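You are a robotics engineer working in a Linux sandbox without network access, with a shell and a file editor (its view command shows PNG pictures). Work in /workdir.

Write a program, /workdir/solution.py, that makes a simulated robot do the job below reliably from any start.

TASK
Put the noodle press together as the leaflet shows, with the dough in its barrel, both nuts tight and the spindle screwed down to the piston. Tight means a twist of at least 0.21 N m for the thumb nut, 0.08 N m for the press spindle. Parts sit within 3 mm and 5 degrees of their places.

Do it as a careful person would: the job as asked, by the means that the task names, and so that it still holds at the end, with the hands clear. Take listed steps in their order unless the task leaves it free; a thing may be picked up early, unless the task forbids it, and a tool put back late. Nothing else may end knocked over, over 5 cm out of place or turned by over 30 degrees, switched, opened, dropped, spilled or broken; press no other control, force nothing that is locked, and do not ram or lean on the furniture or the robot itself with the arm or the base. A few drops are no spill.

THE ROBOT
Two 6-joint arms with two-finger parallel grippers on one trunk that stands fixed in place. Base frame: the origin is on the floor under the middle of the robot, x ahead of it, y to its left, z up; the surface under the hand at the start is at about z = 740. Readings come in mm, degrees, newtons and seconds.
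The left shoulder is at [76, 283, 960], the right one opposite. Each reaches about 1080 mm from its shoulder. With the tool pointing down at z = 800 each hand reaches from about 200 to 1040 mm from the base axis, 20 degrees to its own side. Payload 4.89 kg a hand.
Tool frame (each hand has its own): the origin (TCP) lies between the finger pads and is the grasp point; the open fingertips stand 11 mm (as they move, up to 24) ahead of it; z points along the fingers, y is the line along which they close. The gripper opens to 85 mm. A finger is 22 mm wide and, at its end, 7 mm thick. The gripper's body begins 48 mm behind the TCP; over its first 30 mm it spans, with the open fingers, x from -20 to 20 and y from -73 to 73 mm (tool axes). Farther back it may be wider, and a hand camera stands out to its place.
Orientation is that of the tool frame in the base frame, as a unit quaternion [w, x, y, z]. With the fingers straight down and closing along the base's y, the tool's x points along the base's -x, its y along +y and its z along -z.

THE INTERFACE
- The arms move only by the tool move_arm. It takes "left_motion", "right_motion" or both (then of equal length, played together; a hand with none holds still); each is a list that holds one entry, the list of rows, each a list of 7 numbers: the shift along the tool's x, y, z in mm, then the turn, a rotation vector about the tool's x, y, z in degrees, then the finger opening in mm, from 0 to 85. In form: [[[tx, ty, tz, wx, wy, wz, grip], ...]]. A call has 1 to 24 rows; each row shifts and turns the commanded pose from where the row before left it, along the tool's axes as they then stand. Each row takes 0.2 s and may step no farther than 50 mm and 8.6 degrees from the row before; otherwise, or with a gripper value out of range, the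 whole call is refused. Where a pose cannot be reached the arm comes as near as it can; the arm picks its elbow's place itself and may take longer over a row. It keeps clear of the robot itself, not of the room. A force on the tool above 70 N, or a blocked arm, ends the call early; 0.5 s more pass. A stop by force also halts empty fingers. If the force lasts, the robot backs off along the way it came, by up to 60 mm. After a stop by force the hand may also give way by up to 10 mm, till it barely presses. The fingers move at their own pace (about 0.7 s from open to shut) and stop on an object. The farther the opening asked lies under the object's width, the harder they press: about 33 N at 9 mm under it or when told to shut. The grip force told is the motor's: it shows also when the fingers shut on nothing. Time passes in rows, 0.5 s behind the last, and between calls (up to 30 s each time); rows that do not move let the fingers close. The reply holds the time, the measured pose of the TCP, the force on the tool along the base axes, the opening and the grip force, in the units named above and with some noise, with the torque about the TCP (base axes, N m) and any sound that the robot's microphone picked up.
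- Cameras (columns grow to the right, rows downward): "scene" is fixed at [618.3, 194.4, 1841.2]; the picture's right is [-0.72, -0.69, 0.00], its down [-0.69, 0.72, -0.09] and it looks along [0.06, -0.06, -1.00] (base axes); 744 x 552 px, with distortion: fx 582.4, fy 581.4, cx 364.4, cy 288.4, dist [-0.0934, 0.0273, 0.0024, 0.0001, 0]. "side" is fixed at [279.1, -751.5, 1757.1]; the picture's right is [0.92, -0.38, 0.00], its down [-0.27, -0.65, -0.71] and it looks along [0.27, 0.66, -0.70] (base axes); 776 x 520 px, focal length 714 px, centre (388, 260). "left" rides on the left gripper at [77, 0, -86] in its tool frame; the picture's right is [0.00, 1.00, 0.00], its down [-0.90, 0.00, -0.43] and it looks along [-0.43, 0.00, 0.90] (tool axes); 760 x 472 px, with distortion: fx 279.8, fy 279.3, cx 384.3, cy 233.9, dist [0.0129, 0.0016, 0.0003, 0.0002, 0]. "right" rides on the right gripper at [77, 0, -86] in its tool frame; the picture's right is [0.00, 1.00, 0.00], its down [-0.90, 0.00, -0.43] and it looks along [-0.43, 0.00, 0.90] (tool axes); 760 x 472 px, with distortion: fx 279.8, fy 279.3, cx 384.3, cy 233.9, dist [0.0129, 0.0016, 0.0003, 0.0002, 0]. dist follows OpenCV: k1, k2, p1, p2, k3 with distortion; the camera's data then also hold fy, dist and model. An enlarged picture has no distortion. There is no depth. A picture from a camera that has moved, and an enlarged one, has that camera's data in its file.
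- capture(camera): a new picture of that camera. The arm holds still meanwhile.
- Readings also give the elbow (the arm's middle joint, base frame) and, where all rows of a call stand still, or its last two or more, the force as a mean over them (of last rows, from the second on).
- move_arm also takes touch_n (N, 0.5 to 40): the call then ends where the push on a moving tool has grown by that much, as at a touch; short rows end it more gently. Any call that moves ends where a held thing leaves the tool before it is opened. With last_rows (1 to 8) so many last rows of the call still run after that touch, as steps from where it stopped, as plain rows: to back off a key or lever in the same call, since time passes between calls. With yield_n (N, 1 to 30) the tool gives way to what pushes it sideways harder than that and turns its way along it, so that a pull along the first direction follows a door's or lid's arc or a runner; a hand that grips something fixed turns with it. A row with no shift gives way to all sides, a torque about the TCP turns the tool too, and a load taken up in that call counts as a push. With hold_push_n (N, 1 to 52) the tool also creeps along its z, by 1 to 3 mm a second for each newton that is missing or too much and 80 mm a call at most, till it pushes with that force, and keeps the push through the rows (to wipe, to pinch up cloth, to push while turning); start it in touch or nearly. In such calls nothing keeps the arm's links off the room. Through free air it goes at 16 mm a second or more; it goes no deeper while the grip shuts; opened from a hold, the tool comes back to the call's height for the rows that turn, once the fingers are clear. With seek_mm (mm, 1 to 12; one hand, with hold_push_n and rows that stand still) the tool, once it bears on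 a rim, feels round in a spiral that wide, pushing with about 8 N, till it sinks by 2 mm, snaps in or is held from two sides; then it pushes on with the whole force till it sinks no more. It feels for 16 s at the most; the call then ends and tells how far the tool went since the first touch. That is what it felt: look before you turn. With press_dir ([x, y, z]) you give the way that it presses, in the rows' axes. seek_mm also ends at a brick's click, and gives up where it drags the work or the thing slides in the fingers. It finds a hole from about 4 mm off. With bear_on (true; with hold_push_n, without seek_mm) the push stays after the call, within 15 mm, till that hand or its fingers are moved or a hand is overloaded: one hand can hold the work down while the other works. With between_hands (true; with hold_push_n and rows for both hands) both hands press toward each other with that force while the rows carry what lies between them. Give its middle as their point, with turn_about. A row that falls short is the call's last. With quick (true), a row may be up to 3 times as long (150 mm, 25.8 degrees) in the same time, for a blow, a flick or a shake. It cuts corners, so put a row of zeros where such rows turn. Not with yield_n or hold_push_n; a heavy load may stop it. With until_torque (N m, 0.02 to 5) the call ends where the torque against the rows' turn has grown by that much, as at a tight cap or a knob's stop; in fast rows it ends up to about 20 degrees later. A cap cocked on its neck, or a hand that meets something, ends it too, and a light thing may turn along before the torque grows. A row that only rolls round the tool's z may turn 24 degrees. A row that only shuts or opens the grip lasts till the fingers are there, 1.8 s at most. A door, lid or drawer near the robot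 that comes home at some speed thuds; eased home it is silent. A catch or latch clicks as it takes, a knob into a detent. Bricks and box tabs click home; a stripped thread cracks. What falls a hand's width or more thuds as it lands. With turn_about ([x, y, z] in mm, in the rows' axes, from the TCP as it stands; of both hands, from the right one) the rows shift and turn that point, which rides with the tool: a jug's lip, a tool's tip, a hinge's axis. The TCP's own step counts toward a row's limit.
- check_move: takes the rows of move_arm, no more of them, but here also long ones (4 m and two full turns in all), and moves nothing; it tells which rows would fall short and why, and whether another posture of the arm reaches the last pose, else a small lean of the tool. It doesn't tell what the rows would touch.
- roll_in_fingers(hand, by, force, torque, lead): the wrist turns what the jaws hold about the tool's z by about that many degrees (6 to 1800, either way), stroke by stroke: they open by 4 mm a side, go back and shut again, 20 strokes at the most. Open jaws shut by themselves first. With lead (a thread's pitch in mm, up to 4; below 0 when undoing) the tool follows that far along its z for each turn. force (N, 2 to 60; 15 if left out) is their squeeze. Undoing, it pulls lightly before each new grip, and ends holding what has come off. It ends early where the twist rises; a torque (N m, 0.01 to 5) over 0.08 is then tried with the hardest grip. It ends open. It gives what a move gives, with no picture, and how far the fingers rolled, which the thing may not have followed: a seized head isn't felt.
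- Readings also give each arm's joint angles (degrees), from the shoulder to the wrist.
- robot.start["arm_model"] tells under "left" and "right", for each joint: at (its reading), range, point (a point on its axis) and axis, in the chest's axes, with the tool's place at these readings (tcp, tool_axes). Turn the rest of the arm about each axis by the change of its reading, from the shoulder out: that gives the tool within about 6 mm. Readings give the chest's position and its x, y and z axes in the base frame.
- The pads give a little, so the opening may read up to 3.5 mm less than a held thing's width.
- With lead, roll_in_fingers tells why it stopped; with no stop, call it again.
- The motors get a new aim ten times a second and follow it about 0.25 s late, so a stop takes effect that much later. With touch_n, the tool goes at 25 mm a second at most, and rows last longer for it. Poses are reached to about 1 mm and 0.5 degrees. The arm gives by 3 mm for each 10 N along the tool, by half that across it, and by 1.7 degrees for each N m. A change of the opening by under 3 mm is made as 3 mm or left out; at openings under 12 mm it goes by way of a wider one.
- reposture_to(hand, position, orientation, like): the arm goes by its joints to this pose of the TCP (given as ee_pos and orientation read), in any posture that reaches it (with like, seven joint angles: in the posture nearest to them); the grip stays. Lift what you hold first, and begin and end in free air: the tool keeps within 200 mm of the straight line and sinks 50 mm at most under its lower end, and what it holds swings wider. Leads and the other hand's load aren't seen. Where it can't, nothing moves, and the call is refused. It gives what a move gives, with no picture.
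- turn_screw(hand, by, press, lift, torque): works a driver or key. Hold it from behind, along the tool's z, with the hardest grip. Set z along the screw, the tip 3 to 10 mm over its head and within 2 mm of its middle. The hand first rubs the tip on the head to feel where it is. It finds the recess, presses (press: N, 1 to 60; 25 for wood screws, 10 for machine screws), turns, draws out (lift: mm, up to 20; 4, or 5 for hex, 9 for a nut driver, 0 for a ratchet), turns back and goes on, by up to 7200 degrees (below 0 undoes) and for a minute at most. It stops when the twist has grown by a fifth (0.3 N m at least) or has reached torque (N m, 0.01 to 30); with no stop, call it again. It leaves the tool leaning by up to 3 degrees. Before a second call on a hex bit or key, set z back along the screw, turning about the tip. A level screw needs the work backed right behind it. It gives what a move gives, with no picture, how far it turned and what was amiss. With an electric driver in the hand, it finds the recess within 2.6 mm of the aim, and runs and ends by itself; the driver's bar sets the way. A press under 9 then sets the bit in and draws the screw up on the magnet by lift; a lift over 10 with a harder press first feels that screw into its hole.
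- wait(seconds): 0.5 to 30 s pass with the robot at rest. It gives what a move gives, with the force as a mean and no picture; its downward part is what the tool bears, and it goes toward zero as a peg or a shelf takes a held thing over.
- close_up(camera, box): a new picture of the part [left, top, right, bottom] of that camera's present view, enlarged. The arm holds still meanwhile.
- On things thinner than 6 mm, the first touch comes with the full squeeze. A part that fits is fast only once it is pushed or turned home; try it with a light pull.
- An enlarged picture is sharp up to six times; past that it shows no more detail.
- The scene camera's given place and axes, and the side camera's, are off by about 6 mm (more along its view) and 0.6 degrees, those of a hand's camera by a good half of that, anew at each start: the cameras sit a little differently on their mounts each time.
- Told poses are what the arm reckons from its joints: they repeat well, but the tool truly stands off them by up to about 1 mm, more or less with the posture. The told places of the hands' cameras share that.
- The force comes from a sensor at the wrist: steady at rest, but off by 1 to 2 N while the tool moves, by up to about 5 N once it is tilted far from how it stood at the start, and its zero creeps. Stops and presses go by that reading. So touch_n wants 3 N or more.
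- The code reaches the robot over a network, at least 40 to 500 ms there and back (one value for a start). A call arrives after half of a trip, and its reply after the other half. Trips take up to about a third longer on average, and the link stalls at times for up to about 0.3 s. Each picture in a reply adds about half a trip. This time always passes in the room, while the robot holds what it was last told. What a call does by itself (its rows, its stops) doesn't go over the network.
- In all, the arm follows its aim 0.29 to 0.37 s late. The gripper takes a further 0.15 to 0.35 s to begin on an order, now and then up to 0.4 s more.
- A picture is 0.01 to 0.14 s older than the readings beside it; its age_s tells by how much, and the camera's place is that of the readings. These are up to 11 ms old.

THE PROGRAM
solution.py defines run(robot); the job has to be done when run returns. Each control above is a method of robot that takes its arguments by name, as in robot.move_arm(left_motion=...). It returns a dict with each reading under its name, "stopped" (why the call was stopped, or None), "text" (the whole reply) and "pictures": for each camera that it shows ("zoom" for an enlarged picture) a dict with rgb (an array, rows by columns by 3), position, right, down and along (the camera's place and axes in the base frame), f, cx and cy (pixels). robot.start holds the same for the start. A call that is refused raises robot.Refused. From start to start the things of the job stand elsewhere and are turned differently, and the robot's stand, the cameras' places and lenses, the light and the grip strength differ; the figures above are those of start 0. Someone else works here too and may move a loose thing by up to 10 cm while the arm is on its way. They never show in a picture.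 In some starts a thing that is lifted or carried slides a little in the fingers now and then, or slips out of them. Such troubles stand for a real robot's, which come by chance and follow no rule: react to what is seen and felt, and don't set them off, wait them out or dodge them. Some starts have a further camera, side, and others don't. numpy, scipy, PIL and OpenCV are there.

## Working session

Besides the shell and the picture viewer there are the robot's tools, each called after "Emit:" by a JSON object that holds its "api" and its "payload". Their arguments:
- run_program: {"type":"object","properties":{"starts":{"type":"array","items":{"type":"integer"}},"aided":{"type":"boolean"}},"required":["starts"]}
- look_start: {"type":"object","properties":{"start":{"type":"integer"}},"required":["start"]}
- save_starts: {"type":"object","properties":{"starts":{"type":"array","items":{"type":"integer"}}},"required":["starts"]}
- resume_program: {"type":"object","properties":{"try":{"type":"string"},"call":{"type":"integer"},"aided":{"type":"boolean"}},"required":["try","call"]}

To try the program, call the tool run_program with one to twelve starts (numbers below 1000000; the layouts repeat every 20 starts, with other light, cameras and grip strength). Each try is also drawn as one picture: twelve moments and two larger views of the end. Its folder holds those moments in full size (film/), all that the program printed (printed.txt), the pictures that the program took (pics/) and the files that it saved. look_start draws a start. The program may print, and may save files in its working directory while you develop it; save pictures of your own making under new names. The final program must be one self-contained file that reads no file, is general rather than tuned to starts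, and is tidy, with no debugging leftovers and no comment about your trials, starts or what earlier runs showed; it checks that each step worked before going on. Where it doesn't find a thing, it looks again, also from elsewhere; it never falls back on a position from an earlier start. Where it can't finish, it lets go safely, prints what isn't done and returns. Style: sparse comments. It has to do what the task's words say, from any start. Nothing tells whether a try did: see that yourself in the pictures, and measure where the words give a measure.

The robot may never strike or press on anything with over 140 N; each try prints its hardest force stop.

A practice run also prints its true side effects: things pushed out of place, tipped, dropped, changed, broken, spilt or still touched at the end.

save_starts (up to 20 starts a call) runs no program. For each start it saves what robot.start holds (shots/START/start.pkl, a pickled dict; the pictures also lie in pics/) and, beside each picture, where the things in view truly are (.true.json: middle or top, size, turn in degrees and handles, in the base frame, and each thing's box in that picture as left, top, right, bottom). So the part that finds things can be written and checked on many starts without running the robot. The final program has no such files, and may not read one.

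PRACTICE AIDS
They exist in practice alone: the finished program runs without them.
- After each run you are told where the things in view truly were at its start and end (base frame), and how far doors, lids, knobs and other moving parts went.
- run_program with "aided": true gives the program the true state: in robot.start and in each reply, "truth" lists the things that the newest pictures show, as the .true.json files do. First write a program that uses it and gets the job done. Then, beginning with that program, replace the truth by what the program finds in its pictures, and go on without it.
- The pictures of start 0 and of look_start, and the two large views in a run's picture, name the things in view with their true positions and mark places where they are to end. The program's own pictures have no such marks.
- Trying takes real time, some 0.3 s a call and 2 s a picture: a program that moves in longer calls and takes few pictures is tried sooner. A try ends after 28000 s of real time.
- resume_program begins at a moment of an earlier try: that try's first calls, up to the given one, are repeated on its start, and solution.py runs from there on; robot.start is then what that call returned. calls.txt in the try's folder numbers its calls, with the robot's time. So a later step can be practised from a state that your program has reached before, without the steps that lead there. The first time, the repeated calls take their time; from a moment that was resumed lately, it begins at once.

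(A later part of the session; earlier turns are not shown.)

```bash
cd /workdir; grep -n "STEP" runs/016_start31/log.txt | tail -3; awk -F'[][ ]' '$2>=340 && $2<=360 || $2>=404 && $2<=432' runs/016_start31/log.txt | grep "mv " | sed 's/stopped in row/r/; s/(right hand)//; s/(left hand)//; s/advance>//' | cut -c1-150
```

```text
533:[315 t564] STEP nut 66.0 try 0
649:[411 t747] STEP nut -66.0 try 0
770:[511 t934] STEP spindle 0 try 0
[340 t605]    mv l tighten>grip 1  [457.1, 366.4, 1099.0] F [1.7, 0.1, 1.9] Mz -0.14 w 43.7 0.0 
[341 t610]    mv l tighten>take_hold>travel 24  [673.5, 204.7, 1033.3] F [-0.2, 0.0, 0.5] Mz 0.02 w 43.7 0.0 
[342 t612]    mv l tighten>take_hold>travel 5  [710.5, 176.7, 1021.6] F [-0.3, 0.4, 0.4] Mz 0.03 w 43.7 0.0 
[343 t615]    mv l take_hold>feel>line 12 {'touch_n': 5} [710.4, 176.4, 963.6] F [0.0, 0.1, 0.7] Mz 0.04 w 43.7 0.1 
[344 t616]    mv l take_hold>aim>line 1  [710.5, 176.6, 962.6] F [-0.1, 0.2, 0.5] Mz 0.03 w 43.7 0.0 
[345 t618]    mv l tighten>grip 1  [710.6, 176.7, 962.8] F [-0.2, -0.6, 0.7] Mz 0.01 w 29.7 32.9 
[346 t619]    mv l tighten>line 1  [710.6, 176.6, 962.8] F [-0.4, 0.1, 3.0] Mz 0.02 w 29.7 33.3 
[347 t623]    mv l tighten>roll 14 {'until_torque': 0.09} [710.7, 176.3, 961.4] F [-0.9, 0.6, 5.0] Mz 0.03 w 29.7 32.8 
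[348 t625]    mv l tighten>grip 1  [710.6, 176.3, 961.5] F [-0.3, 0.4, 0.3] Mz 0.03 w 44.4 0.0 
[349 t628]    mv l tighten>take_hold>roll 14  [711.0, 176.6, 960.2] F [0.2, 0.1, 0.3] Mz 0.02 w 44.4 0.2 
[350 t629]    mv l take_hold>aim>line 1  [709.9, 177.2, 962.4] F [-0.4, 0.2, 0.1] Mz 0.01 w 44.4 0.1 
[351 t630]    mv l take_hold>aim>line 1  [710.8, 176.4, 962.3] F [-0.4, 0.1, 0.3] Mz 0.01 w 44.4 0.0 
[352 t632]    mv l tighten>grip 1  [710.8, 176.4, 962.4] F [0.1, 0.2, 0.7] Mz 0.01 w 29.7 33.3 
[353 t633]    mv l tighten>line 1  [710.8, 176.4, 962.4] F [-0.5, 0.3, 2.6] Mz 0.0 w 29.7 32.9 
[354 t638]    mv l tighten>roll 14 {'until_torque': 0.09} [710.5, 176.6, 961.2] F [0.0, 0.2, 2.4] Mz 0.04 w 29.7 32.8 
[355 t639]    mv l tighten>grip 1  [710.8, 176.6, 960.3] F [-0.4, 0.3, 0.4] Mz 0.01 w 44.4 0.0 
[356 t643]    mv l tighten>take_hold>roll 14  [710.6, 176.1, 960.5] F [-0.3, -0.3, -0.1] Mz 0.02 w 44.4 0.1 
[357 t644]    mv l take_hold>aim>line 1  [710.1, 176.9, 962.1] F [-0.1, 0.2, -0.1] Mz 0.0 w 44.4 0.1 
[358 t645]    mv l tighten>grip 1  [710.0, 176.9, 962.3] F [-0.3, -0.1, 0.3] Mz 0.0 w 29.7 33.2 
[359 t646]    mv l tighten>line 1  [710.0, 176.9, 962.3] F [-0.3, 0.1, 2.3] Mz 0.01 w 29.7 32.8 
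[360 t651]    mv l tighten>roll 14 {'until_torque': 0.09} [710.3, 176.6, 961.2] F [-0.9, 0.1, 3.0] Mz 0.05 w 29.7 32.7 
[404 t735]    mv l tighten>roll 1  [710.5, 176.5, 962.3] F [-0.1, 0.1, 0.2] Mz 0.44 w 28.8 33.0 
[405 t736]    mv l tighten>twist 3  [710.5, 176.5, 962.3] F [-0.3, 0.6, 0.1] Mz 0.34 w 28.8 32.8 
[406 t738]    mv l tighten>grip 1  [710.5, 176.5, 962.3] F [-0.3, 0.1, 0.1] Mz 0.02 w 43.9 0.1 
[407 t739]    mv l tighten>line 5  [710.1, 176.7, 1021.8] F [-0.3, 0.1, -0.2] Mz 0.02 w 43.9 0.0 
[410 t746]    mv l tighten>travel 24  [459.7, 361.6, 1098.7] F [1.7, -0.4, 1.8] Mz -0.1 w 43.9 0.0 
[411 t747]    mv l tighten>travel 1  [456.1, 364.7, 1099.3] F [2.2, -0.4, 1.8] Mz -0.13 w 43.9 0.0 
[412 t748]    mv r fetch>inspect>grip 1  [445.6, -215.2, 1098.5] F [-1.7, -1.4, -1.4] Mz -0.05 w 85.1 0.0 
[413 t752]    mv r fetch>inspect>travel 16  [707.4, -320.3, 815.6] F [-0.5, 0.7, 0.6] Mz 0.02 w 85.1 0.0 
[416 t754]    mv r fetch>inspect>travel 5  [733.2, -429.8, 788.1] F [-0.3, 1.1, -0.9] Mz 0.02 w 85.1 0.1 
[418 t758]    mv r fetch>pick>grip 1  [733.2, -429.7, 788.2] F [-0.6, 1.1, -0.9] Mz 0.01 w 48.3 0.0 
[419 t760]    mv r fetch>pick>travel 5  [718.7, -319.9, 826.3] F [0.4, 0.6, -0.9] Mz 0.0 w 48.3 0.0 
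[421 t761]    mv r fetch>pick>line 1  [718.7, -319.9, 821.8] F [-0.5, 0.9, 0.8] Mz 0.0 w 48.3 0.0 
[422 t764]    mv r pick>feel>line 12 {'touch_n': 4} [718.1, -320.0, 766.5] F [0.3, 0.5, 0.3] Mz 0.02 w 48.3 0.1 
[423 t766]    mv r fetch>pick>grip 1  [718.2, -320.0, 766.5] F [-0.1, 1.0, 0.5] Mz 0.02 w 29.7 32.8 
[424 t769]    mv r pick>feel>line 10 {'touch_n': 12} [717.8, -320.2, 811.1] F [-0.4, 0.0, -1.2] Mz -0.02 w 29.7 33.2 
[425 t773]    mv r insert>travel 17  [709.9, 43.4, 1005.9] F [-0.1, 0.5, -0.8] Mz 0.02 w 29.7 33.1 
[428 t776]    mv r insert>line_up>line 1  [709.6, 44.9, 1001.8] F [-0.7, 1.0, 0.5] Mz 0.01 w 29.7 33.0 
[429 t777]    mv r insert>aim>line 2  [708.8, 45.6, 984.1] F [-0.5, 0.8, -0.6] Mz 0.01 w 29.7 32.2 
[430 t778]    mv r insert>aim>line 1  [709.4, 46.5, 982.7] F [-0.8, 1.1, -0.6] Mz 0.01 w 29.7 32.8 
[431 t779]    mv r insert>aim>line 1  [709.9, 44.9, 983.8] F [-0.8, 0.6, -0.7] Mz 0.01 w 29.7 32.6 
[432 t780]    mv r insert>aim>line 1  [709.0, 45.8, 983.5] F [-0.2, 0.6, -0.6] Mz 0.0 w 29.7 33.2 
```

```bash
cd /workdir; for s in 31 25 38; do echo == $s; grep "mv " runs/016_start$s/log.txt | grep -E "tighten>(roll|twist)" | sed -E 's/.*mv (.) tighten>([a-z]+) ([0-9]+) .*, ([0-9.]+)\] F \[.*, (-?[0-9.]+)\] Mz (-?[0-9.]+) w ([0-9.]+) ([0-9.]+) *(STOP stopped in row ([0-9]+))?.*/\2\3(z\4,F\5,M\6,s\10)/' | sed -E 's/,s.0\)/)/; s/roll1\([^)]*\)//; s/twist3\(z[0-9.]+,/T(/' | tr '\n' ' ' | fold -w 220; echo; done
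```

```text
== 31
[347 t623]    mv l advance>tighten>roll 14 {'until_torque': 0.09} [710.7, 176.3, 961.4] F [-0.9, 0.6, 5.0] Mz 0.03 w 29.7 32.8  [354 t638]    mv l advance>tighten>roll 14 {'until_torque': 0.09} [710.5, 176.6, 961.2] F [0
.0, 0.2, 2.4] Mz 0.04 w 29.7 32.8  [360 t651]    mv l advance>tighten>roll 14 {'until_torque': 0.09} [710.3, 176.6, 961.2] F [-0.9, 0.1, 3.0] Mz 0.05 w 29.7 32.7  [366 t665]    mv l advance>tighten>roll 14 {'until_torque
': 0.09} [710.4, 176.4, 961.9] F [0.1, 0.2, 3.2] Mz 0.05 w 29.7 32.7  [372 t682]    mv l advance>tighten>roll 23 {'until_torque': 0.09} [710.3, 176.5, 961.6] F [-0.5, 0.1, 0.2] Mz 0.02 w 29.7 32.9  [377 t696]    mv l adv
ance>tighten>roll 23 {'until_torque': 0.09} [710.5, 176.5, 960.6] F [-0.5, 0.3, 0.5] Mz 0.03 w 29.7 33.1  [383 t709]    mv l advance>tighten>roll 23 {'until_torque': 0.09} [710.5, 176.6, 962.0] F [-0.5, 0.1, 0.4] Mz -0.1
 w 29.7 32.9 STOP stopped in row 21 (left hand): the torque grew by the amount asked; the commanded pose is now the measured one [386 t715]    mv l advance>tighten>twist 3  [710.7, 176.6, 962.2] F [-0.3, -0.3, 0.3] Mz 0.
03 w 44.4 0.0  [388 t718]    mv l advance>tighten>roll 1  [710.6, 176.4, 962.3] F [-0.4, -0.2, -0.1] Mz 0.18 w 29.7 32.4  [389 t719]    mv l advance>tighten>twist 3  [710.6, 176.4, 962.3] F [-0.4, -0.2, -0.2] Mz 0.12 w 2
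9.7 32.9  [390 t720]    mv l advance>tighten>roll 1  [710.6, 176.4, 962.3] F [-0.5, -0.2, 0.2] Mz 0.21 w 29.7 32.7  [391 t721]    mv l advance>tighten>twist 3  [710.6, 176.4, 962.3] F [-0.7, 0.1, 0.2] Mz 0.13 w 29.7 33.3
  [392 t722]    mv l advance>tighten>roll 1  [710.6, 176.4, 962.3] F [-0.4, 0.2, 0.3] Mz 0.22 w 29.7 32.6  [393 t723]    mv l advance>tighten>twist 3  [710.6, 176.4, 962.3] F [-0.2, 0.2, 0.2] Mz 0.14 w 29.7 32.3  [394 t7
24]    mv l advance>tighten>roll 1  [710.6, 176.4, 962.3] F [0.0, 0.2, 0.1] Mz 0.18 w 29.7 33.5  [395 t726]    mv l advance>tighten>twist 3  [710.6, 176.4, 962.3] F [-0.2, 0.5, 0.2] Mz 0.14 w 29.7 33.0  [396 t726]    mv 
l advance>tighten>roll 1  [710.6, 176.4, 962.3] F [-0.2, 0.0, 0.2] Mz 0.29 w 29.2 32.7  [397 t728]    mv l advance>tighten>twist 3  [710.6, 176.4, 962.3] F [-0.3, 0.1, 0.3] Mz 0.17 w 29.2 32.7  [398 t728]    mv l advance
>tighten>roll 1  [710.6, 176.4, 962.3] F [-0.1, 0.3, 0.2] Mz 0.32 w 29.2 32.8  [399 t730]    mv l advance>tighten>twist 3  [710.5, 176.4, 962.3] F [-0.1, 0.1, 0.4] Mz 0.19 w 29.2 32.8  [400 t731]    mv l advance>tighten>
roll 1  [710.5, 176.5, 962.3] F [-0.4, 0.1, 0.3] Mz 0.37 w 29.2 32.9  [401 t732]    mv l advance>tighten>twist 3  [710.5, 176.5, 962.3] F [-0.1, 0.2, 0.2] Mz 0.25 w 29.2 32.6  [402 t733]    mv l advance>tighten>roll 1  [
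710.5, 176.5, 962.3] F [0.0, 0.3, 0.2] Mz 0.41 w 29.2 32.4  [403 t734]    mv l advance>tighten>twist 3  [710.5, 176.5, 962.3] F [-0.2, 0.6, 0.6] Mz 0.3 w 28.8 32.2  [404 t735]    mv l advance>tighten>roll 1  [710.5, 176.
5, 962.3] F [-0.1, 0.1, 0.2] Mz 0.44 w 28.8 33.0  [405 t736]    mv l advance>tighten>twist 3  [710.5, 176.5, 962.3] F [-0.3, 0.6, 0.1] Mz 0.34 w 28.8 32.8  [448 t813]    mv l advance>tighten>roll 14 {'until_torque': 0.09
} [709.4, 44.4, 961.2] F [0.2, -0.2, 2.3] Mz 0.04 w 29.7 33.3  [454 t826]    mv l advance>tighten>roll 14 {'until_torque': 0.09} [710.4, 44.5, 961.2] F [0.2, 0.4, 2.4] Mz 0.04 w 29.7 32.9  [460 t840]    mv l advance>tigh
ten>roll 14 {'until_torque': 0.09} [709.9, 44.3, 961.8] F [-0.6, 0.8, 5.4] Mz 0.06 w 29.7 33.3  [466 t854]    mv l advance>tighten>roll 14 {'until_torque': 0.09} [710.1, 44.5, 961.3] F [0.8, -0.9, 2.9] Mz 0.04 w 29.7 32.
9  [473 t869]    mv l advance>tighten>roll 23 {'until_torque': 0.09} [710.6, 44.4, 961.5] F [-0.5, 0.3, -0.1] Mz 0.03 w 29.7 33.2  [479 t885]    mv l advance>tighten>roll 23 {'until_torque': 0.09} [709.8, 44.7, 961.5] F 
[1.1, -1.3, -0.1] Mz 0.02 w 29.7 33.1  [484 t899]    mv l advance>tighten>roll 23 {'until_torque': 0.09} [710.2, 44.3, 960.9] F [0.1, 0.2, 0.2] Mz -0.05 w 29.7 32.9 STOP stopped in row 21 (left hand): the torque grew by 
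the amount asked; the commanded pose is now the measured one [488 t905]    mv l advance>tighten>twist 3  [710.0, 45.4, 962.7] F [-0.1, 0.0, 0.0] Mz 0.02 w 44.4 0.2  [490 t908]    mv l advance>tighten>roll 1  [709.9, 45.2
, 962.9] F [-0.1, -0.3, -0.3] Mz 0.13 w 29.7 33.1  [491 t909]    mv l advance>tighten>twist 3  [709.9, 45.2, 962.9] F [-0.2, -0.2, -0.3] Mz 0.08 w 29.7 33.2  [492 t910]    mv l advance>tighten>roll 1  [709.9, 45.2, 962.9
] F [-0.5, 0.3, -0.2] Mz 0.16 w 29.7 32.5  [493 t911]    mv l advance>tighten>twist 3  [709.9, 45.2, 962.9] F [-0.3, 0.4, -0.3] Mz 0.14 w 29.7 32.9  [494 t912]    mv l advance>tighten>roll 1  [709.9, 45.3, 962.9] F [-0.2
, -0.3, -0.1] Mz 0.2 w 29.7 32.7  [495 t913]    mv l advance>tighten>twist 3  [709.9, 45.3, 962.9] F [-0.2, -0.8, 0.3] Mz 0.13 w 29.7 33.0  [496 t914]    mv l advance>tighten>roll 1  [709.9, 45.3, 962.9] F [-0.3, -0.2, 0
.0] Mz 0.23 w 29.7 32.4  [497 t915]    mv l advance>tighten>twist 3  [709.9, 45.3, 962.9] F [-0.3, -0.5, 0.0] Mz 0.12 w 29.7 32.3  [498 t916]    mv l advance>tighten>roll 1  [709.9, 45.3, 962.8] F [0.1, -0.2, 0.1] Mz 0.2
8 w 29.7 32.4  [499 t918]    mv l advance>tighten>twist 3  [709.9, 45.3, 962.8] F [-0.3, 0.2, 0.3] Mz 0.21 w 29.7 32.8  [500 t918]    mv l advance>tighten>roll 1  [710.0, 45.3, 962.8] F [-0.5, -0.4, 0.2] Mz 0.33 w 29.7 3
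2.9  [501 t920]    mv l advance>tighten>twist 3  [710.1, 45.3, 962.8] F [-0.2, -0.7, -0.4] Mz 0.16 w 29.7 32.8  [502 t920]    mv l advance>tighten>roll 1  [710.1, 45.3, 962.8] F [-0.3, -0.7, 0.1] Mz 0.3 w 29.7 32.4  [503
 t922]    mv l advance>tighten>twist 3  [710.0, 45.3, 962.8] F [-0.4, -0.3, 0.0] Mz 0.19 w 29.7 33.0  [504 t923]    mv l advance>tighten>roll 1  [710.0, 45.3, 962.8] F [-0.2, -0.2, 0.1] Mz 0.45 w 29.7 32.5  [505 t924]   
 mv l advance>tighten>twist 3  [710.0, 45.3, 962.8] F [-1.0, -0.2, 0.2] Mz 0.35 w 29.7 33.2  [544 t997]    mv l advance>tighten>roll 9 {'until_torque': 0.09} [710.0, 110.8, 1018.2] F [-0.5, 0.1, 0.8] Mz 0.04 w 28.1 32.7 
 [552 t1009]    mv l advance>tighten>roll 8 {'until_torque': 0.09} [710.6, 110.8, 1018.8] F [-0.2, 0.3, 0.3] Mz 0.04 w 28.1 32.6  [559 t1021]    mv l advance>tighten>roll 8 {'until_torque': 0.09} [710.3, 111.2, 1019.2] F
 [0.7, 0.7, 2.3] Mz 0.03 w 28.1 32.5  [566 t1033]    mv l advance>tighten>roll 8 {'until_torque': 0.09} [709.9, 110.9, 1019.3] F [0.6, 1.8, 4.9] Mz 0.04 w 28.1 32.8  [573 t1044]    mv l advance>tighten>roll 8 {'until_tor
que': 0.09} [710.4, 111.1, 1019.0] F [-1.0, 2.0, 4.3] Mz 0.05 w 28.1 33.0  [580 t1056]    mv l advance>tighten>roll 8 {'until_torque': 0.09} [710.4, 111.0, 1018.5] F [-1.2, -2.2, 2.5] Mz 0.02 w 28.1 33.2  [587 t1069]    
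mv l advance>tighten>roll 13 {'until_torque': 0.09} [710.8, 110.9, 1018.3] F [-0.7, -1.9, 2.7] Mz 0.05 w 28.1 32.6  [594 t1081]    mv l advance>tighten>roll 13 {'until_torque': 0.09} [710.2, 111.4, 1019.5] F [-0.6, 0.8, 
0.8] Mz -0.05 w 27.6 32.4 STOP stopped in row 13 (left hand): the torque grew by the amount asked; the commanded pose is now the measured one [599 t1089]    mv l advance>tighten>twist 3  [710.0, 111.0, 1020.9] F [-0.2, 0
.0, 0.7] Mz 0.02 w 42.1 0.1  [601 t1092]    mv l advance>tighten>roll 1  [710.1, 110.8, 1021.0] F [-0.4, 0.0, 0.5] Mz 0.14 w 27.6 32.5  [602 t1094]    mv l advance>tighten>twist 3  [710.1, 110.8, 1021.0] F [-0.3, 0.0, 0.
6] Mz 0.13 w 27.6 32.8  [603 t1094]    mv l advance>tighten>roll 1  [710.2, 110.8, 1021.0] F [0.2, 0.0, 0.2] Mz 0.16 w 27.6 32.7  [604 t1096]    mv l advance>tighten>twist 3  [710.2, 110.8, 1021.0] F [-0.3, -0.2, 0.4] Mz
 0.13 w 27.6 32.5  [605 t1096]    mv l advance>tighten>roll 1  [710.2, 110.8, 1021.0] F [-0.1, 0.2, -0.1] Mz 0.17 w 27.6 33.0  [606 t1098]    mv l advance>tighten>twist 3  [710.2, 110.8, 1021.0] F [0.1, 0.3, 0.0] Mz 0.16
 w 27.6 32.7  [607 t1099]    mv l advance>tighten>roll 1  [710.2, 110.8, 1020.9] F [-0.4, 0.2, -0.1] Mz 0.16 w 27.6 33.1  [608 t1100]    mv l advance>tighten>twist 3  [710.2, 110.8, 1020.9] F [0.0, -0.1, 0.2] Mz 0.14 w 2
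7.6 33.3  [609 t1101]    mv l advance>tighten>roll 1  [710.3, 110.8, 1020.9] F [-0.2, 0.1, -0.1] Mz 0.15 w 27.6 33.1  [610 t1102]    mv l advance>tighten>twist 3  [710.3, 110.8, 1020.9] F [-0.4, 0.1, 0.3] Mz 0.14 w 27.6 
32.5  [611 t1103]    mv l advance>tighten>roll 1  [710.3, 110.8, 1020.9] F [-0.2, 0.4, -0.1] Mz 0.31 w 27.6 33.1  [612 t1104]    mv l advance>tighten>twist 3  [710.3, 110.8, 1020.9] F [-0.3, 0.5, 0.0] Mz 0.29 w 27.6 32.6
  
== 25
[372 t754]    mv l advance>tighten>roll 14 {'until_torque': 0.09} [559.9, 175.6, 961.3] F [0.8, 0.5, 3.1] Mz 0.06 w 29.5 32.9  [378 t768]    mv l advance>tighten>roll 14 {'until_torque': 0.09} [559.9, 175.8, 961.1] F [0.
4, -0.1, 2.1] Mz 0.06 w 29.3 32.8  [384 t782]    mv l advance>tighten>roll 14 {'until_torque': 0.09} [560.0, 176.1, 961.1] F [0.1, 0.3, -0.4] Mz 0.06 w 30.0 32.8  [391 t799]    mv l advance>tighten>roll 14 {'until_torque
': 0.09} [560.3, 175.9, 961.4] F [0.2, -0.2, 2.9] Mz 0.06 w 29.3 32.8  [397 t817]    mv l advance>tighten>roll 23 {'until_torque': 0.09} [560.3, 175.7, 961.6] F [0.4, -0.3, -0.6] Mz 0.07 w 30.0 32.8  [402 t834]    mv l a
dvance>tighten>roll 23 {'until_torque': 0.09} [560.2, 175.6, 960.6] F [0.0, -0.2, -0.3] Mz 0.06 w 29.3 32.6  [408 t850]    mv l advance>tighten>roll 23 {'until_torque': 0.09} [559.7, 175.9, 961.9] F [0.1, 0.0, 0.1] Mz -0
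.06 w 30.0 32.9 STOP stopped in row 20 (left hand): the torque grew by the amount asked; the commanded pose is now the measured one [411 t856]    mv l advance>tighten>twist 3  [559.8, 176.0, 962.0] F [0.5, -0.6, -0.1] Mz
 0.05 w 44.0 0.2  [413 t860]    mv l advance>tighten>roll 1  [559.8, 175.9, 962.2] F [0.8, -0.5, 0.0] Mz 0.15 w 30.0 32.6  [414 t862]    mv l advance>tighten>twist 3  [559.8, 175.9, 962.2] F [1.1, -0.5, -0.3] Mz 0.1 w 30
.0 32.9  [415 t863]    mv l advance>tighten>roll 1  [559.8, 175.9, 962.2] F [0.7, -0.1, -0.3] Mz 0.17 w 30.0 32.9  [416 t864]    mv l advance>tighten>twist 3  [559.8, 175.9, 962.2] F [0.7, 0.0, -0.4] Mz 0.12 w 30.0 32.7 
 [417 t865]    mv l advance>tighten>roll 1  [559.8, 175.9, 962.2] F [0.4, -0.5, -0.4] Mz 0.2 w 30.0 32.8  [418 t867]    mv l advance>tighten>twist 3  [559.8, 175.9, 962.2] F [0.4, -0.4, -0.3] Mz 0.12 w 30.0 32.6  [419 t8
68]    mv l advance>tighten>roll 1  [559.8, 175.9, 962.2] F [0.5, -0.8, -0.3] Mz 0.24 w 30.0 33.2  [420 t870]    mv l advance>tighten>twist 3  [559.8, 175.9, 962.2] F [0.7, -0.3, -0.1] Mz 0.14 w 30.0 32.6  [421 t871]    
mv l advance>tighten>roll 1  [559.8, 175.9, 962.2] F [0.0, 0.1, -0.5] Mz 0.19 w 29.5 32.8  [422 t872]    mv l advance>tighten>twist 3  [559.8, 175.9, 962.2] F [0.3, -0.1, -0.4] Mz 0.11 w 29.5 32.5  [423 t873]    mv l adv
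ance>tighten>roll 1  [559.8, 175.9, 962.2] F [0.2, -0.4, -0.3] Mz 0.13 w 29.5 32.4  [424 t875]    mv l advance>tighten>twist 3  [559.8, 175.9, 962.2] F [0.4, -0.2, -0.2] Mz 0.08 w 29.5 32.7  [425 t876]    mv l advance>ti
ghten>roll 1  [559.8, 175.9, 962.2] F [0.2, 0.3, -0.3] Mz 0.16 w 29.3 33.0  [426 t878]    mv l advance>tighten>twist 3  [559.8, 175.9, 962.2] F [0.5, 0.4, -0.1] Mz 0.13 w 29.3 32.4  [427 t879]    mv l advance>tighten>rol
l 1  [559.8, 175.9, 962.2] F [0.8, 0.0, 0.1] Mz 0.26 w 29.3 32.5  [428 t880]    mv l advance>tighten>twist 3  [559.8, 175.9, 962.2] F [1.0, -0.1, -0.1] Mz 0.14 w 29.3 32.6  [429 t881]    mv l advance>tighten>roll 1  [559
.8, 175.9, 962.2] F [0.2, 0.1, -0.4] Mz 0.31 w 28.8 32.7  [430 t883]    mv l advance>tighten>twist 3  [559.8, 175.9, 962.2] F [0.6, -0.2, -0.5] Mz 0.14 w 28.8 32.4  [431 t884]    mv l advance>tighten>roll 1  [559.8, 175.
9, 962.2] F [0.1, 0.1, -0.4] Mz 0.34 w 28.8 32.2  [432 t886]    mv l advance>tighten>twist 3  [559.8, 175.9, 962.2] F [-0.3, 0.3, 0.2] Mz 0.23 w 28.8 33.2  [433 t887]    mv l advance>tighten>roll 1  [559.8, 176.0, 962.2]
 F [0.4, -0.2, -0.2] Mz 0.36 w 28.8 32.7  [434 t888]    mv l advance>tighten>twist 3  [559.8, 176.0, 962.2] F [0.3, -0.4, -0.3] Mz 0.22 w 28.8 32.7  [435 t889]    mv l advance>tighten>roll 1  [559.8, 176.0, 962.2] F [0.6
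, -0.3, -0.5] Mz 0.42 w 29.3 32.7  [436 t891]    mv l advance>tighten>twist 3  [559.8, 176.0, 962.2] F [0.3, -0.3, -0.3] Mz 0.31 w 29.3 32.7  [437 t892]    mv l advance>tighten>roll 1  [559.8, 176.0, 962.2] F [0.1, -0.8,
 -0.5] Mz 0.47 w 29.3 32.3  [438 t894]    mv l advance>tighten>twist 3  [559.8, 176.0, 962.2] F [0.0, -0.5, -0.5] Mz 0.31 w 29.3 33.0  [439 t895]    mv l advance>tighten>roll 1  [559.8, 176.1, 962.2] F [0.4, -0.6, -0.5] 
Mz 0.52 w 29.3 32.6  [440 t896]    mv l advance>tighten>twist 3  [559.8, 176.1, 962.2] F [0.6, -0.2, -0.3] Mz 0.32 w 29.3 33.3  [441 t897]    mv l advance>tighten>roll 1  [559.8, 176.0, 962.2] F [0.5, -0.5, -0.3] Mz 0.54
 w 29.3 33.1  [442 t899]    mv l advance>tighten>twist 3  [559.7, 176.0, 962.2] F [0.4, -0.6, -0.3] Mz 0.33 w 29.3 32.6  [443 t900]    mv l advance>tighten>roll 1  [559.7, 176.1, 962.2] F [0.2, -0.2, -0.4] Mz 0.46 w 29.5
 32.9  [444 t902]    mv l advance>tighten>twist 3  [559.7, 176.1, 962.2] F [0.2, 0.1, -0.5] Mz 0.33 w 29.5 32.9  [449 t908]    mv l advance>tighten>roll 23 {'until_torque': 0.09} [559.6, 175.9, 962.1] F [0.2, -0.3, -0.9]
 Mz -0.35 w 29.3 32.7 STOP stopped in row 2 (left hand): the torque grew by the amount asked; the commanded pose is now the measured one [452 t913]    mv l advance>tighten>twist 3  [559.7, 175.9, 962.1] F [0.4, 0.1, -0.2
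] Mz 0.03 w 44.0 0.0  [454 t915]    mv l advance>tighten>roll 1  [559.7, 176.0, 962.2] F [0.8, 0.2, -0.6] Mz 0.39 w 28.8 33.1  [455 t917]    mv l advance>tighten>twist 3  [559.7, 176.0, 962.2] F [1.0, 0.4, -0.3] Mz 0.28 
w 28.8 32.7  [456 t918]    mv l advance>tighten>roll 1  [559.7, 176.1, 962.2] F [1.1, 0.0, -0.3] Mz 0.47 w 29.3 32.9  [457 t920]    mv l advance>tighten>twist 3  [559.8, 176.1, 962.2] F [1.1, 0.1, -0.5] Mz 0.29 w 29.3 32
.2  [458 t921]    mv l advance>tighten>roll 1  [559.8, 176.1, 962.2] F [0.5, -0.5, 0.2] Mz 0.52 w 29.3 32.6  [459 t922]    mv l advance>tighten>twist 3  [559.8, 176.1, 962.2] F [0.5, -0.5, 0.2] Mz 0.32 w 29.3 33.5  [460 
t924]    mv l advance>tighten>roll 1  [559.8, 176.1, 962.2] F [-0.1, -0.7, 0.1] Mz 0.55 w 29.3 32.6  [461 t925]    mv l advance>tighten>twist 3  [559.8, 176.1, 962.2] F [0.5, -0.4, 0.2] Mz 0.36 w 29.3 32.9  [498 t1005]  
  mv l advance>tighten>roll 14 {'until_torque': 0.09} [559.9, 43.8, 962.1] F [-0.1, 0.4, 2.6] Mz 0.05 w 29.3 32.9  [504 t1020]    mv l advance>tighten>roll 14 {'until_torque': 0.09} [559.5, 43.8, 961.5] F [1.5, 0.1, 2.6]
 Mz 0.05 w 29.5 32.7  [510 t1034]    mv l advance>tighten>roll 14 {'until_torque': 0.09} [559.5, 44.2, 961.4] F [0.6, 0.1, 2.5] Mz 0.04 w 29.3 32.7  [516 t1048]    mv l advance>tighten>roll 14 {'until_torque': 0.09} [559
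.7, 43.9, 961.6] F [0.7, -0.2, 2.5] Mz 0.05 w 29.5 33.1  [522 t1066]    mv l advance>tighten>roll 23 {'until_torque': 0.09} [560.0, 43.9, 960.8] F [0.7, -0.4, -0.1] Mz 0.04 w 29.3 33.0  [527 t1084]    mv l advance>tighte
n>roll 23 {'until_torque': 0.09} [559.6, 43.8, 960.3] F [0.6, 0.3, -0.3] Mz 0.06 w 29.5 32.3  [533 t1101]    mv l advance>tighten>roll 23 {'until_torque': 0.09} [559.8, 43.9, 961.9] F [0.4, 0.0, -0.2] Mz -0.07 w 29.3 33.
< truncated lines 73-81 >
...0.26 w 29.3 32.9  [553 t1131]    mv l advance>tighten>twist 3  [559.9, 43.7, 962.2] F [0.5, 0.3, -0.3] Mz 0.17 w 29.3 33.0  [554 t1132]    mv l advance>tighten>roll 1  [559.8, 43.7, 9
62.2] F [0.2, 0.0, -0.3] Mz 0.31 w 28.8 32.4  [555 t1133]    mv l advance>tighten>twist 3  [559.8, 43.7, 962.2] F [0.0, 0.2, -0.1] Mz 0.21 w 28.8 32.6  [556 t1134]    mv l advance>tighten>roll 1  [559.8, 43.7, 962.2] F [
0.2, 0.1, -0.2] Mz 0.35 w 28.8 32.8  [557 t1136]    mv l advance>tighten>twist 3  [559.8, 43.7, 962.2] F [0.3, 0.2, -0.1] Mz 0.24 w 28.8 33.1  [558 t1137]    mv l advance>tighten>roll 1  [559.8, 43.7, 962.2] F [0.5, -0.3
, -0.1] Mz 0.38 w 28.8 32.7  [559 t1139]    mv l advance>tighten>twist 3  [559.8, 43.7, 962.2] F [0.1, -0.1, 0.1] Mz 0.26 w 28.8 32.4  [560 t1140]    mv l advance>tighten>roll 1  [559.8, 43.8, 962.2] F [0.3, 0.1, 0.0] Mz
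 0.43 w 29.3 32.1  [561 t1141]    mv l advance>tighten>twist 3  [559.8, 43.8, 962.2] F [0.2, 0.1, 0.7] Mz 0.28 w 29.3 33.0  [562 t1143]    mv l advance>tighten>roll 1  [559.8, 43.8, 962.2] F [0.4, -0.5, -0.2] Mz 0.47 w 2
9.3 32.4  [563 t1144]    mv l advance>tighten>twist 3  [559.8, 43.8, 962.2] F [0.1, -0.4, 0.7] Mz 0.22 w 29.3 33.2  [564 t1145]    mv l advance>tighten>roll 1  [559.8, 43.9, 962.2] F [0.6, -0.3, -0.2] Mz 0.5 w 29.3 33.0 
 [565 t1147]    mv l advance>tighten>twist 3  [559.8, 43.9, 962.2] F [0.9, -0.3, -0.3] Mz 0.29 w 29.3 33.3  [566 t1148]    mv l advance>tighten>roll 1  [559.8, 43.9, 962.2] F [0.6, -0.2, -0.1] Mz 0.56 w 29.3 33.3  [567 t
1150]    mv l advance>tighten>twist 3  [559.8, 43.9, 962.2] F [0.8, 0.1, 0.2] Mz 0.33 w 29.3 32.7  [603 t1228]    mv l advance>tighten>roll 9 {'until_torque': 0.09} [560.3, 109.1, 1018.3] F [-0.7, -5.9, 0.9] Mz 0.04 w 28
.0 33.0  [610 t1242]    mv l advance>tighten>roll 8 {'until_torque': 0.09} [559.5, 109.6, 1018.5] F [0.5, -0.4, 3.6] Mz 0.04 w 28.0 32.3  [617 t1255]    mv l advance>tighten>roll 8 {'until_torque': 0.09} [560.2, 109.0, 1
019.0] F [-0.3, -3.9, 4.1] Mz 0.04 w 28.0 32.2  [624 t1269]    mv l advance>tighten>roll 8 {'until_torque': 0.09} [560.3, 108.9, 1018.7] F [-0.6, -1.9, 2.7] Mz 0.03 w 28.0 32.9  [631 t1283]    mv l advance>tighten>roll 8
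 {'until_torque': 0.09} [560.2, 109.4, 1018.6] F [-0.3, -4.7, 2.3] Mz 0.04 w 28.0 32.3  [639 t1298]    mv l advance>tighten>roll 8 {'until_torque': 0.09} [560.1, 109.1, 1018.6] F [0.6, -0.2, 0.3] Mz 0.05 w 28.0 33.6  [64
8 t1314]    mv l advance>tighten>roll 13 {'until_torque': 0.09} [559.7, 109.6, 1018.4] F [0.4, 0.0, 2.4] Mz 0.05 w 28.0 32.7  [655 t1328]    mv l advance>tighten>roll 13 {'until_torque': 0.09} [560.0, 109.6, 1018.4] F [0
.5, 0.5, 0.4] Mz -0.09 w 28.0 32.5 STOP stopped in row 13 (left hand): the torque grew by the amount asked; the commanded pose is now the measured one [660 t1338]    mv l advance>tighten>twist 3  [559.9, 110.2, 1021.0] F
 [0.6, -0.6, 0.2] Mz 0.03 w 42.0 0.1  [662 t1341]    mv l advance>tighten>roll 1  [559.9, 110.2, 1021.0] F [0.3, -0.3, -0.1] Mz 0.16 w 28.0 32.9  [663 t1343]    mv l advance>tighten>twist 3  [559.9, 110.2, 1021.0] F [0.1
, -0.3, -0.1] Mz 0.15 w 28.0 33.0  [664 t1344]    mv l advance>tighten>roll 1  [559.8, 110.2, 1020.9] F [0.4, 0.2, 0.4] Mz 0.16 w 28.0 32.8  [665 t1345]    mv l advance>tighten>twist 3  [559.8, 110.2, 1020.9] F [0.3, 0.1
, 0.3] Mz 0.15 w 28.0 32.2  [666 t1346]    mv l advance>tighten>roll 1  [559.8, 110.2, 1020.9] F [0.4, 0.2, 0.3] Mz 0.17 w 28.0 32.7  [667 t1348]    mv l advance>tighten>twist 3  [559.8, 110.2, 1020.9] F [0.3, 0.0, 0.3] 
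Mz 0.14 w 28.0 33.0  [668 t1349]    mv l advance>tighten>roll 1  [559.8, 110.3, 1020.9] F [0.4, 0.0, 0.4] Mz 0.24 w 28.0 32.5  [669 t1351]    mv l advance>tighten>twist 3  [559.8, 110.3, 1020.9] F [0.2, -0.1, 0.5] Mz 0.2
2 w 28.0 32.9  
== 38
[429 t894]    mv l advance>tighten>roll 13 {'until_torque': 0.09} [609.9, 126.7, 961.7] F [-1.0, 0.0, 3.4] Mz 0.05 w 29.7 24.8  [435 t908]    mv l advance>tighten>roll 14 {'until_torque': 0.09} [609.8, 126.2, 961.9] F [-
0.4, 0.5, 3.5] Mz 0.03 w 29.1 24.6  [441 t924]    mv l advance>tighten>roll 14 {'until_torque': 0.09} [610.2, 126.4, 961.5] F [-0.3, 0.4, 3.1] Mz 0.04 w 30.0 24.8  [447 t938]    mv l advance>tighten>roll 14 {'until_torqu
e': 0.09} [609.9, 126.1, 961.4] F [0.0, 0.4, 3.4] Mz 0.04 w 29.1 24.2  [453 t956]    mv l advance>tighten>roll 23 {'until_torque': 0.09} [610.0, 126.3, 961.4] F [-1.1, -0.1, 0.5] Mz 0.05 w 30.0 25.0  [459 t974]    mv l a
dvance>tighten>roll 23 {'until_torque': 0.09} [610.0, 126.2, 961.9] F [0.3, -0.1, 0.6] Mz 0.04 w 29.1 24.2  [464 t991]    mv l advance>tighten>roll 23 {'until_torque': 0.09} [610.0, 126.1, 961.1] F [-0.3, 0.1, -0.3] Mz -
0.05 w 30.0 25.0 STOP stopped in row 21 (left hand): the torque grew by the amount asked; the commanded pose is now the measured one [468 t999]    mv l advance>tighten>twist 3  [610.2, 126.1, 962.3] F [0.1, 0.6, 0.3] Mz 
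0.02 w 44.0 0.1  [470 t1003]    mv l advance>tighten>roll 1  [610.1, 126.0, 962.3] F [-0.6, 0.0, 0.3] Mz 0.12 w 30.0 24.7  [471 t1004]    mv l advance>tighten>twist 3  [610.1, 126.0, 962.3] F [-0.3, 0.0, 0.3] Mz 0.08 w 3
0.0 24.7  [472 t1006]    mv l advance>tighten>roll 1  [610.1, 126.0, 962.3] F [-1.0, 0.9, 0.7] Mz 0.13 w 30.0 24.6  [473 t1007]    mv l advance>tighten>twist 3  [610.1, 126.0, 962.3] F [-0.8, 0.8, 0.7] Mz 0.09 w 30.0 25.
1  [474 t1009]    mv l advance>tighten>roll 1  [610.1, 126.0, 962.3] F [-1.0, 0.7, -0.3] Mz 0.17 w 30.0 24.9  [475 t1010]    mv l advance>tighten>twist 3  [610.1, 126.0, 962.3] F [-0.9, 0.6, 0.1] Mz 0.11 w 30.0 24.9  [47
6 t1011]    mv l advance>tighten>roll 1  [610.1, 126.0, 962.3] F [-0.4, 0.5, 0.3] Mz 0.18 w 30.0 24.3  [477 t1013]    mv l advance>tighten>twist 3  [610.1, 126.0, 962.3] F [-0.3, 0.7, 0.4] Mz 0.12 w 30.0 24.3  [478 t1014
]    mv l advance>tighten>roll 1  [610.1, 126.0, 962.3] F [-0.5, 1.0, 0.1] Mz 0.24 w 30.0 24.7  [479 t1016]    mv l advance>tighten>twist 3  [610.1, 126.0, 962.3] F [-0.5, 0.8, 0.0] Mz 0.14 w 30.0 24.8  [480 t1017]    mv
 l advance>tighten>roll 1  [610.1, 126.0, 962.3] F [-0.5, 0.7, 0.0] Mz 0.29 w 30.0 24.6  [481 t1019]    mv l advance>tighten>twist 3  [610.1, 126.0, 962.3] F [-0.3, 0.8, 0.1] Mz 0.16 w 30.0 24.2  [482 t1020]    mv l adva
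nce>tighten>roll 1  [610.2, 126.0, 962.3] F [-0.4, 1.0, 0.3] Mz 0.25 w 30.0 25.0  [483 t1022]    mv l advance>tighten>twist 3  [610.2, 126.0, 962.3] F [-0.3, 1.1, 0.3] Mz 0.16 w 30.0 25.7  [484 t1023]    mv l advance>tig
hten>roll 1  [610.1, 126.0, 962.3] F [-0.6, 0.7, 0.3] Mz 0.21 w 29.7 24.7  [485 t1024]    mv l advance>tighten>twist 3  [610.1, 126.0, 962.3] F [-0.6, 0.7, 0.4] Mz 0.14 w 29.7 24.7  [486 t1026]    mv l advance>tighten>ro
ll 1  [610.1, 126.0, 962.3] F [-0.6, 0.4, -0.5] Mz 0.14 w 29.1 24.7  [487 t1027]    mv l advance>tighten>twist 3  [610.1, 126.0, 962.3] F [-0.5, 0.5, -0.3] Mz 0.1 w 29.1 25.2  [488 t1029]    mv l advance>tighten>roll 1  
[610.1, 126.0, 962.3] F [-0.1, 0.7, -0.2] Mz 0.31 w 29.1 24.4  [489 t1030]    mv l advance>tighten>twist 3  [610.1, 126.0, 962.3] F [0.1, 1.0, -0.1] Mz 0.18 w 29.1 25.3  [490 t1031]    mv l advance>tighten>roll 1  [610.1
, 126.1, 962.3] F [-1.5, 0.7, -0.4] Mz 0.34 w 29.1 24.5  [491 t1033]    mv l advance>tighten>twist 3  [610.1, 126.1, 962.3] F [-1.6, 0.7, -0.5] Mz 0.22 w 29.1 24.9  [492 t1034]    mv l advance>tighten>roll 1  [610.1, 126
.1, 962.3] F [-0.5, 0.9, -0.2] Mz 0.38 w 28.8 25.3  [493 t1036]    mv l advance>tighten>twist 3  [610.2, 126.1, 962.3] F [-0.3, 0.9, 0.0] Mz 0.24 w 28.8 24.8  [494 t1037]    mv l advance>tighten>roll 1  [610.2, 126.1, 96
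2.3] F [-0.1, 0.8, 0.1] Mz 0.42 w 28.8 24.2  [495 t1039]    mv l advance>tighten>twist 3  [610.2, 126.1, 962.3] F [-0.2, 1.0, -0.1] Mz 0.25 w 28.8 24.8  [496 t1040]    mv l advance>tighten>roll 1  [610.2, 126.2, 962.3] F
 [-0.9, 0.9, -0.3] Mz 0.48 w 29.1 24.5  [497 t1042]    mv l advance>tighten>twist 3  [610.2, 126.2, 962.3] F [-0.8, 1.0, -0.4] Mz 0.27 w 29.1 25.0  [498 t1043]    mv l advance>tighten>roll 1  [610.2, 126.2, 962.3] F [-0.
5, 1.0, -0.4] Mz 0.5 w 29.1 24.9  [499 t1044]    mv l advance>tighten>twist 3  [610.2, 126.2, 962.3] F [-0.6, 1.2, -0.4] Mz 0.3 w 29.1 24.4  [500 t1046]    mv l advance>tighten>roll 1  [610.2, 126.3, 962.3] F [-0.6, 0.2,
 0.2] Mz 0.54 w 29.1 24.5  [501 t1047]    mv l advance>tighten>twist 3  [610.2, 126.3, 962.3] F [-0.7, 0.5, 0.2] Mz 0.33 w 29.1 24.7  [543 t1132]    mv r advance>tighten>roll 14 {'until_torque': 0.09} [610.1, -6.0, 961.5
] F [0.6, -0.8, 3.7] Mz 0.03 w 29.7 25.4  [549 t1146]    mv r advance>tighten>roll 14 {'until_torque': 0.09} [610.2, -6.2, 961.1] F [0.4, 0.1, 4.8] Mz 0.02 w 29.1 24.7  [555 t1161]    mv r advance>tighten>roll 14 {'until
_torque': 0.09} [610.2, -6.2, 961.2] F [0.3, -0.3, 4.8] Mz 0.03 w 29.7 25.0  [561 t1177]    mv r advance>tighten>roll 14 {'until_torque': 0.09} [609.9, -6.1, 961.1] F [-0.4, 0.0, 5.2] Mz 0.03 w 29.1 24.8  [567 t1195]    
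mv r advance>tighten>roll 23 {'until_torque': 0.09} [610.1, -6.2, 961.0] F [-0.2, 0.2, 1.0] Mz -0.01 w 29.7 24.9  [573 t1212]    mv r advance>tighten>roll 23 {'until_torque': 0.09} [610.5, -5.9, 961.3] F [0.1, -0.4, 0.9]
 Mz 0.03 w 29.7 25.3  [579 t1230]    mv r advance>tighten>roll 23 {'until_torque': 0.09} [610.3, -5.9, 962.0] F [-0.8, 0.4, 1.0] Mz -0.11 w 30.0 24.5 STOP stopped in row 22 (right hand): the torque grew by the amount ask
ed; the commanded pose is now the measured on [582 t1236]    mv r advance>tighten>twist 3  [610.3, -5.8, 962.1] F [-0.4, -0.8, 1.3] Mz 0.0 w 44.0 0.3  [584 t1239]    mv r advance>tighten>roll 1  [610.3, -6.1, 962.1] F [-
0.5, -0.8, 0.9] Mz 0.16 w 30.0 24.8  [585 t1241]    mv r advance>tighten>twist 3  [610.3, -6.1, 962.1] F [-0.5, -0.6, 1.1] Mz 0.1 w 30.0 24.7  [586 t1242]    mv r advance>tighten>roll 1  [610.3, -6.1, 962.1] F [-0.2, 0.3
, 1.4] Mz 0.19 w 30.0 24.8  [587 t1244]    mv r advance>tighten>twist 3  [610.3, -6.1, 962.1] F [-0.2, 0.4, 1.2] Mz 0.11 w 30.0 24.8  [588 t1245]    mv r advance>tighten>roll 1  [610.3, -6.1, 962.1] F [-0.4, -0.3, 0.7] M
z 0.18 w 30.0 24.5  [589 t1246]    mv r advance>tighten>twist 3  [610.3, -6.1, 962.1] F [-0.4, 0.0, 0.9] Mz 0.1 w 30.0 25.5  [590 t1248]    mv r advance>tighten>roll 1  [610.3, -6.1, 962.1] F [-0.1, 0.4, 1.4] Mz 0.26 w 3
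0.0 25.2  [591 t1249]    mv r advance>tighten>twist 3  [610.3, -6.1, 962.1] F [-0.1, 1.0, 0.9] Mz 0.14 w 30.0 25.0  [592 t1250]    mv r advance>tighten>roll 1  [610.3, -6.1, 962.1] F [0.0, 0.0, 0.2] Mz 0.29 w 30.0 25.0  
[593 t1252]    mv r advance>tighten>twist 3  [610.3, -6.1, 962.1] F [-0.1, -0.4, 0.9] Mz 0.19 w 30.0 24.6  [594 t1253]    mv r advance>tighten>roll 1  [610.3, -6.1, 962.1] F [0.0, -0.1, 1.2] Mz 0.33 w 30.0 25.1  [595 t12
55]    mv r advance>tighten>twist 3  [610.3, -6.1, 962.1] F [0.1, 0.4, 1.5] Mz 0.18 w 30.0 24.6  [596 t1256]    mv r advance>tighten>roll 1  [610.2, -6.1, 962.1] F [0.6, -0.6, 0.5] Mz 0.3 w 30.0 25.1  [597 t1258]    mv r
 advance>tighten>twist 3  [610.2, -6.1, 962.1] F [0.7, -0.7, 1.0] Mz 0.18 w 30.0 24.5  [598 t1259]    mv r advance>tighten>roll 1  [610.2, -6.1, 962.1] F [0.3, -0.5, 0.8] Mz 0.26 w 30.0 25.0  [599 t1261]    mv r advance>
tighten>twist 3  [610.2, -6.1, 962.1] F [0.4, -0.5, 1.0] Mz 0.18 w 30.0 24.8  [600 t1262]    mv r advance>tighten>roll 1  [610.2, -6.1, 962.1] F [-0.2, -0.3, 1.1] Mz 0.24 w 29.7 24.9  [601 t1264]    mv r advance>tighten>
twist 3  [610.2, -6.1, 962.1] F [0.1, -0.3, 1.1] Mz 0.17 w 29.7 24.7  [602 t1265]    mv r advance>tighten>roll 1  [610.2, -6.1, 962.1] F [0.0, -0.7, 1.5] Mz 0.19 w 29.7 25.2  [603 t1266]    mv r advance>tighten>twist 3  
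[610.2, -6.1, 962.1] F [0.3, -0.6, 1.6] Mz 0.13 w 29.7 24.7  [604 t1268]    mv r advance>tighten>roll 1  [610.2, -6.1, 962.1] F [0.0, -0.7, 1.4] Mz 0.12 w 29.1 24.8  [605 t1269]    mv r advance>tighten>twist 3  [610.2, -
6.1, 962.1] F [0.2, -0.6, 1.6] Mz 0.08 w 29.1 24.7  [606 t1270]    mv r advance>tighten>roll 1  [610.1, -6.1, 962.1] F [-0.4, -0.6, 1.4] Mz 0.32 w 29.1 25.0  [607 t1272]    mv r advance>tighten>twist 3  [610.1, -6.1, 962
.1] F [-0.3, -0.9, 1.5] Mz 0.18 w 29.1 24.5  [608 t1273]    mv r advance>tighten>roll 1  [610.1, -6.1, 962.1] F [-0.4, -0.5, 1.4] Mz 0.4 w 28.8 24.6  [609 t1275]    mv r advance>tighten>twist 3  [610.1, -6.1, 962.1] F [-
0.1, -0.2, 1.3] Mz 0.26 w 28.8 25.0  [610 t1276]    mv r advance>tighten>roll 1  [610.0, -6.0, 962.1] F [-0.2, -1.0, 1.1] Mz 0.45 w 29.1 24.8  [611 t1278]    mv r advance>tighten>twist 3  [610.1, -6.0, 962.1] F [0.3, -0.
4, 0.7] Mz 0.31 w 29.1 25.2  [650 t1358]    mv l advance>tighten>roll 9 {'until_torque': 0.09} [610.4, 60.6, 1018.6] F [-1.7, 1.1, 3.0] Mz 0.03 w 28.0 24.8  [657 t1372]    mv l advance>tighten>roll 8 {'until_torque': 0.0
9} [609.9, 60.7, 1019.6] F [-1.5, 0.9, 5.2] Mz 0.04 w 28.0 25.2  [664 t1387]    mv l advance>tighten>roll 8 {'until_torque': 0.09} [609.8, 61.0, 1019.1] F [-0.4, 4.0, 3.8] Mz 0.02 w 28.0 25.0  [671 t1402]    mv l advance
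>tighten>roll 8 {'until_torque': 0.09} [609.9, 61.1, 1018.9] F [-0.4, 4.0, 4.8] Mz 0.03 w 28.0 24.6  [678 t1416]    mv l advance>tighten>roll 8 {'until_torque': 0.09} [610.0, 61.0, 1018.7] F [-0.5, 4.8, 3.0] Mz 0.02 w 28
.0 25.0  [685 t1430]    mv l advance>tighten>roll 8 {'until_torque': 0.09} [610.2, 60.8, 1019.0] F [-2.1, 1.3, 4.0] Mz 0.02 w 28.0 25.1  [693 t1447]    mv l advance>tighten>roll 13 {'until_torque': 0.09} [609.8, 60.8, 10
18.9] F [-0.9, 0.7, 3.6] Mz 0.04 w 28.0 25.1  [702 t1464]    mv l advance>tighten>roll 13 {'until_torque': 0.09} [609.8, 60.8, 1018.6] F [-0.4, 0.8, 0.0] Mz -0.06 w 28.0 24.7 STOP stopped in row 13 (left hand): the torqu
e grew by the amount asked; the commanded pose is now the measured one [707 t1474]    mv l advance>tighten>twist 3  [610.1, 60.6, 1020.5] F [-0.2, 1.4, 1.2] Mz 0.03 w 42.0 0.1  [709 t1478]    mv l advance>tighten>roll 1 
 [610.0, 59.4, 1020.5] F [-1.0, 0.4, 0.6] Mz 0.13 w 27.7 24.9  [710 t1479]    mv l advance>tighten>twist 3  [610.0, 59.4, 1020.5] F [-1.1, 0.8, 0.5] Mz 0.12 w 27.7 24.9  [711 t1480]    mv l advance>tighten>roll 1  [609.9
, 59.4, 1020.5] F [-0.7, 0.5, 0.7] Mz 0.13 w 27.7 25.5  [712 t1482]    mv l advance>tighten>twist 3  [609.9, 59.4, 1020.5] F [-0.7, 0.7, 0.6] Mz 0.11 w 27.7 24.4  [713 t1484]    mv l advance>tighten>roll 1  [609.8, 59.4,
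 1020.4] F [-0.9, 1.2, 0.3] Mz 0.16 w 27.7 24.9  [714 t1485]    mv l advance>tighten>twist 3  [609.8, 59.4, 1020.4] F [-0.8, 1.4, 0.3] Mz 0.14 w 27.7 24.2  [715 t1486]    mv l advance>tighten>roll 1  [609.7, 59.4, 1020.4
] F [-1.1, 1.0, 0.5] Mz 0.17 w 27.7 24.8  [716 t1488]    mv l advance>tighten>twist 3  [609.7, 59.4, 1020.4] F [-0.9, 0.9, 0.5] Mz 0.14 w 27.7 25.1  [717 t1489]    mv l advance>tighten>roll 1  [609.7, 59.4, 1020.4] F [-0
.3, 1.2, 0.4] Mz 0.16 w 27.7 24.2  [718 t1491]    mv l advance>tighten>twist 3  [609.7, 59.4, 1020.4] F [-0.5, 1.2, 0.3] Mz 0.15 w 27.7 25.0  [719 t1492]    mv l advance>tighten>roll 1  [610.0, 59.4, 1020.4] F [-2.0, 0.4
, 1.4] Mz 0.25 w 27.7 24.9  [720 t1494]    mv l advance>tighten>twist 3  [610.4, 59.4, 1020.4] F [-2.0, 0.7, 1.5] Mz 0.24 w 27.7 24.6  
```

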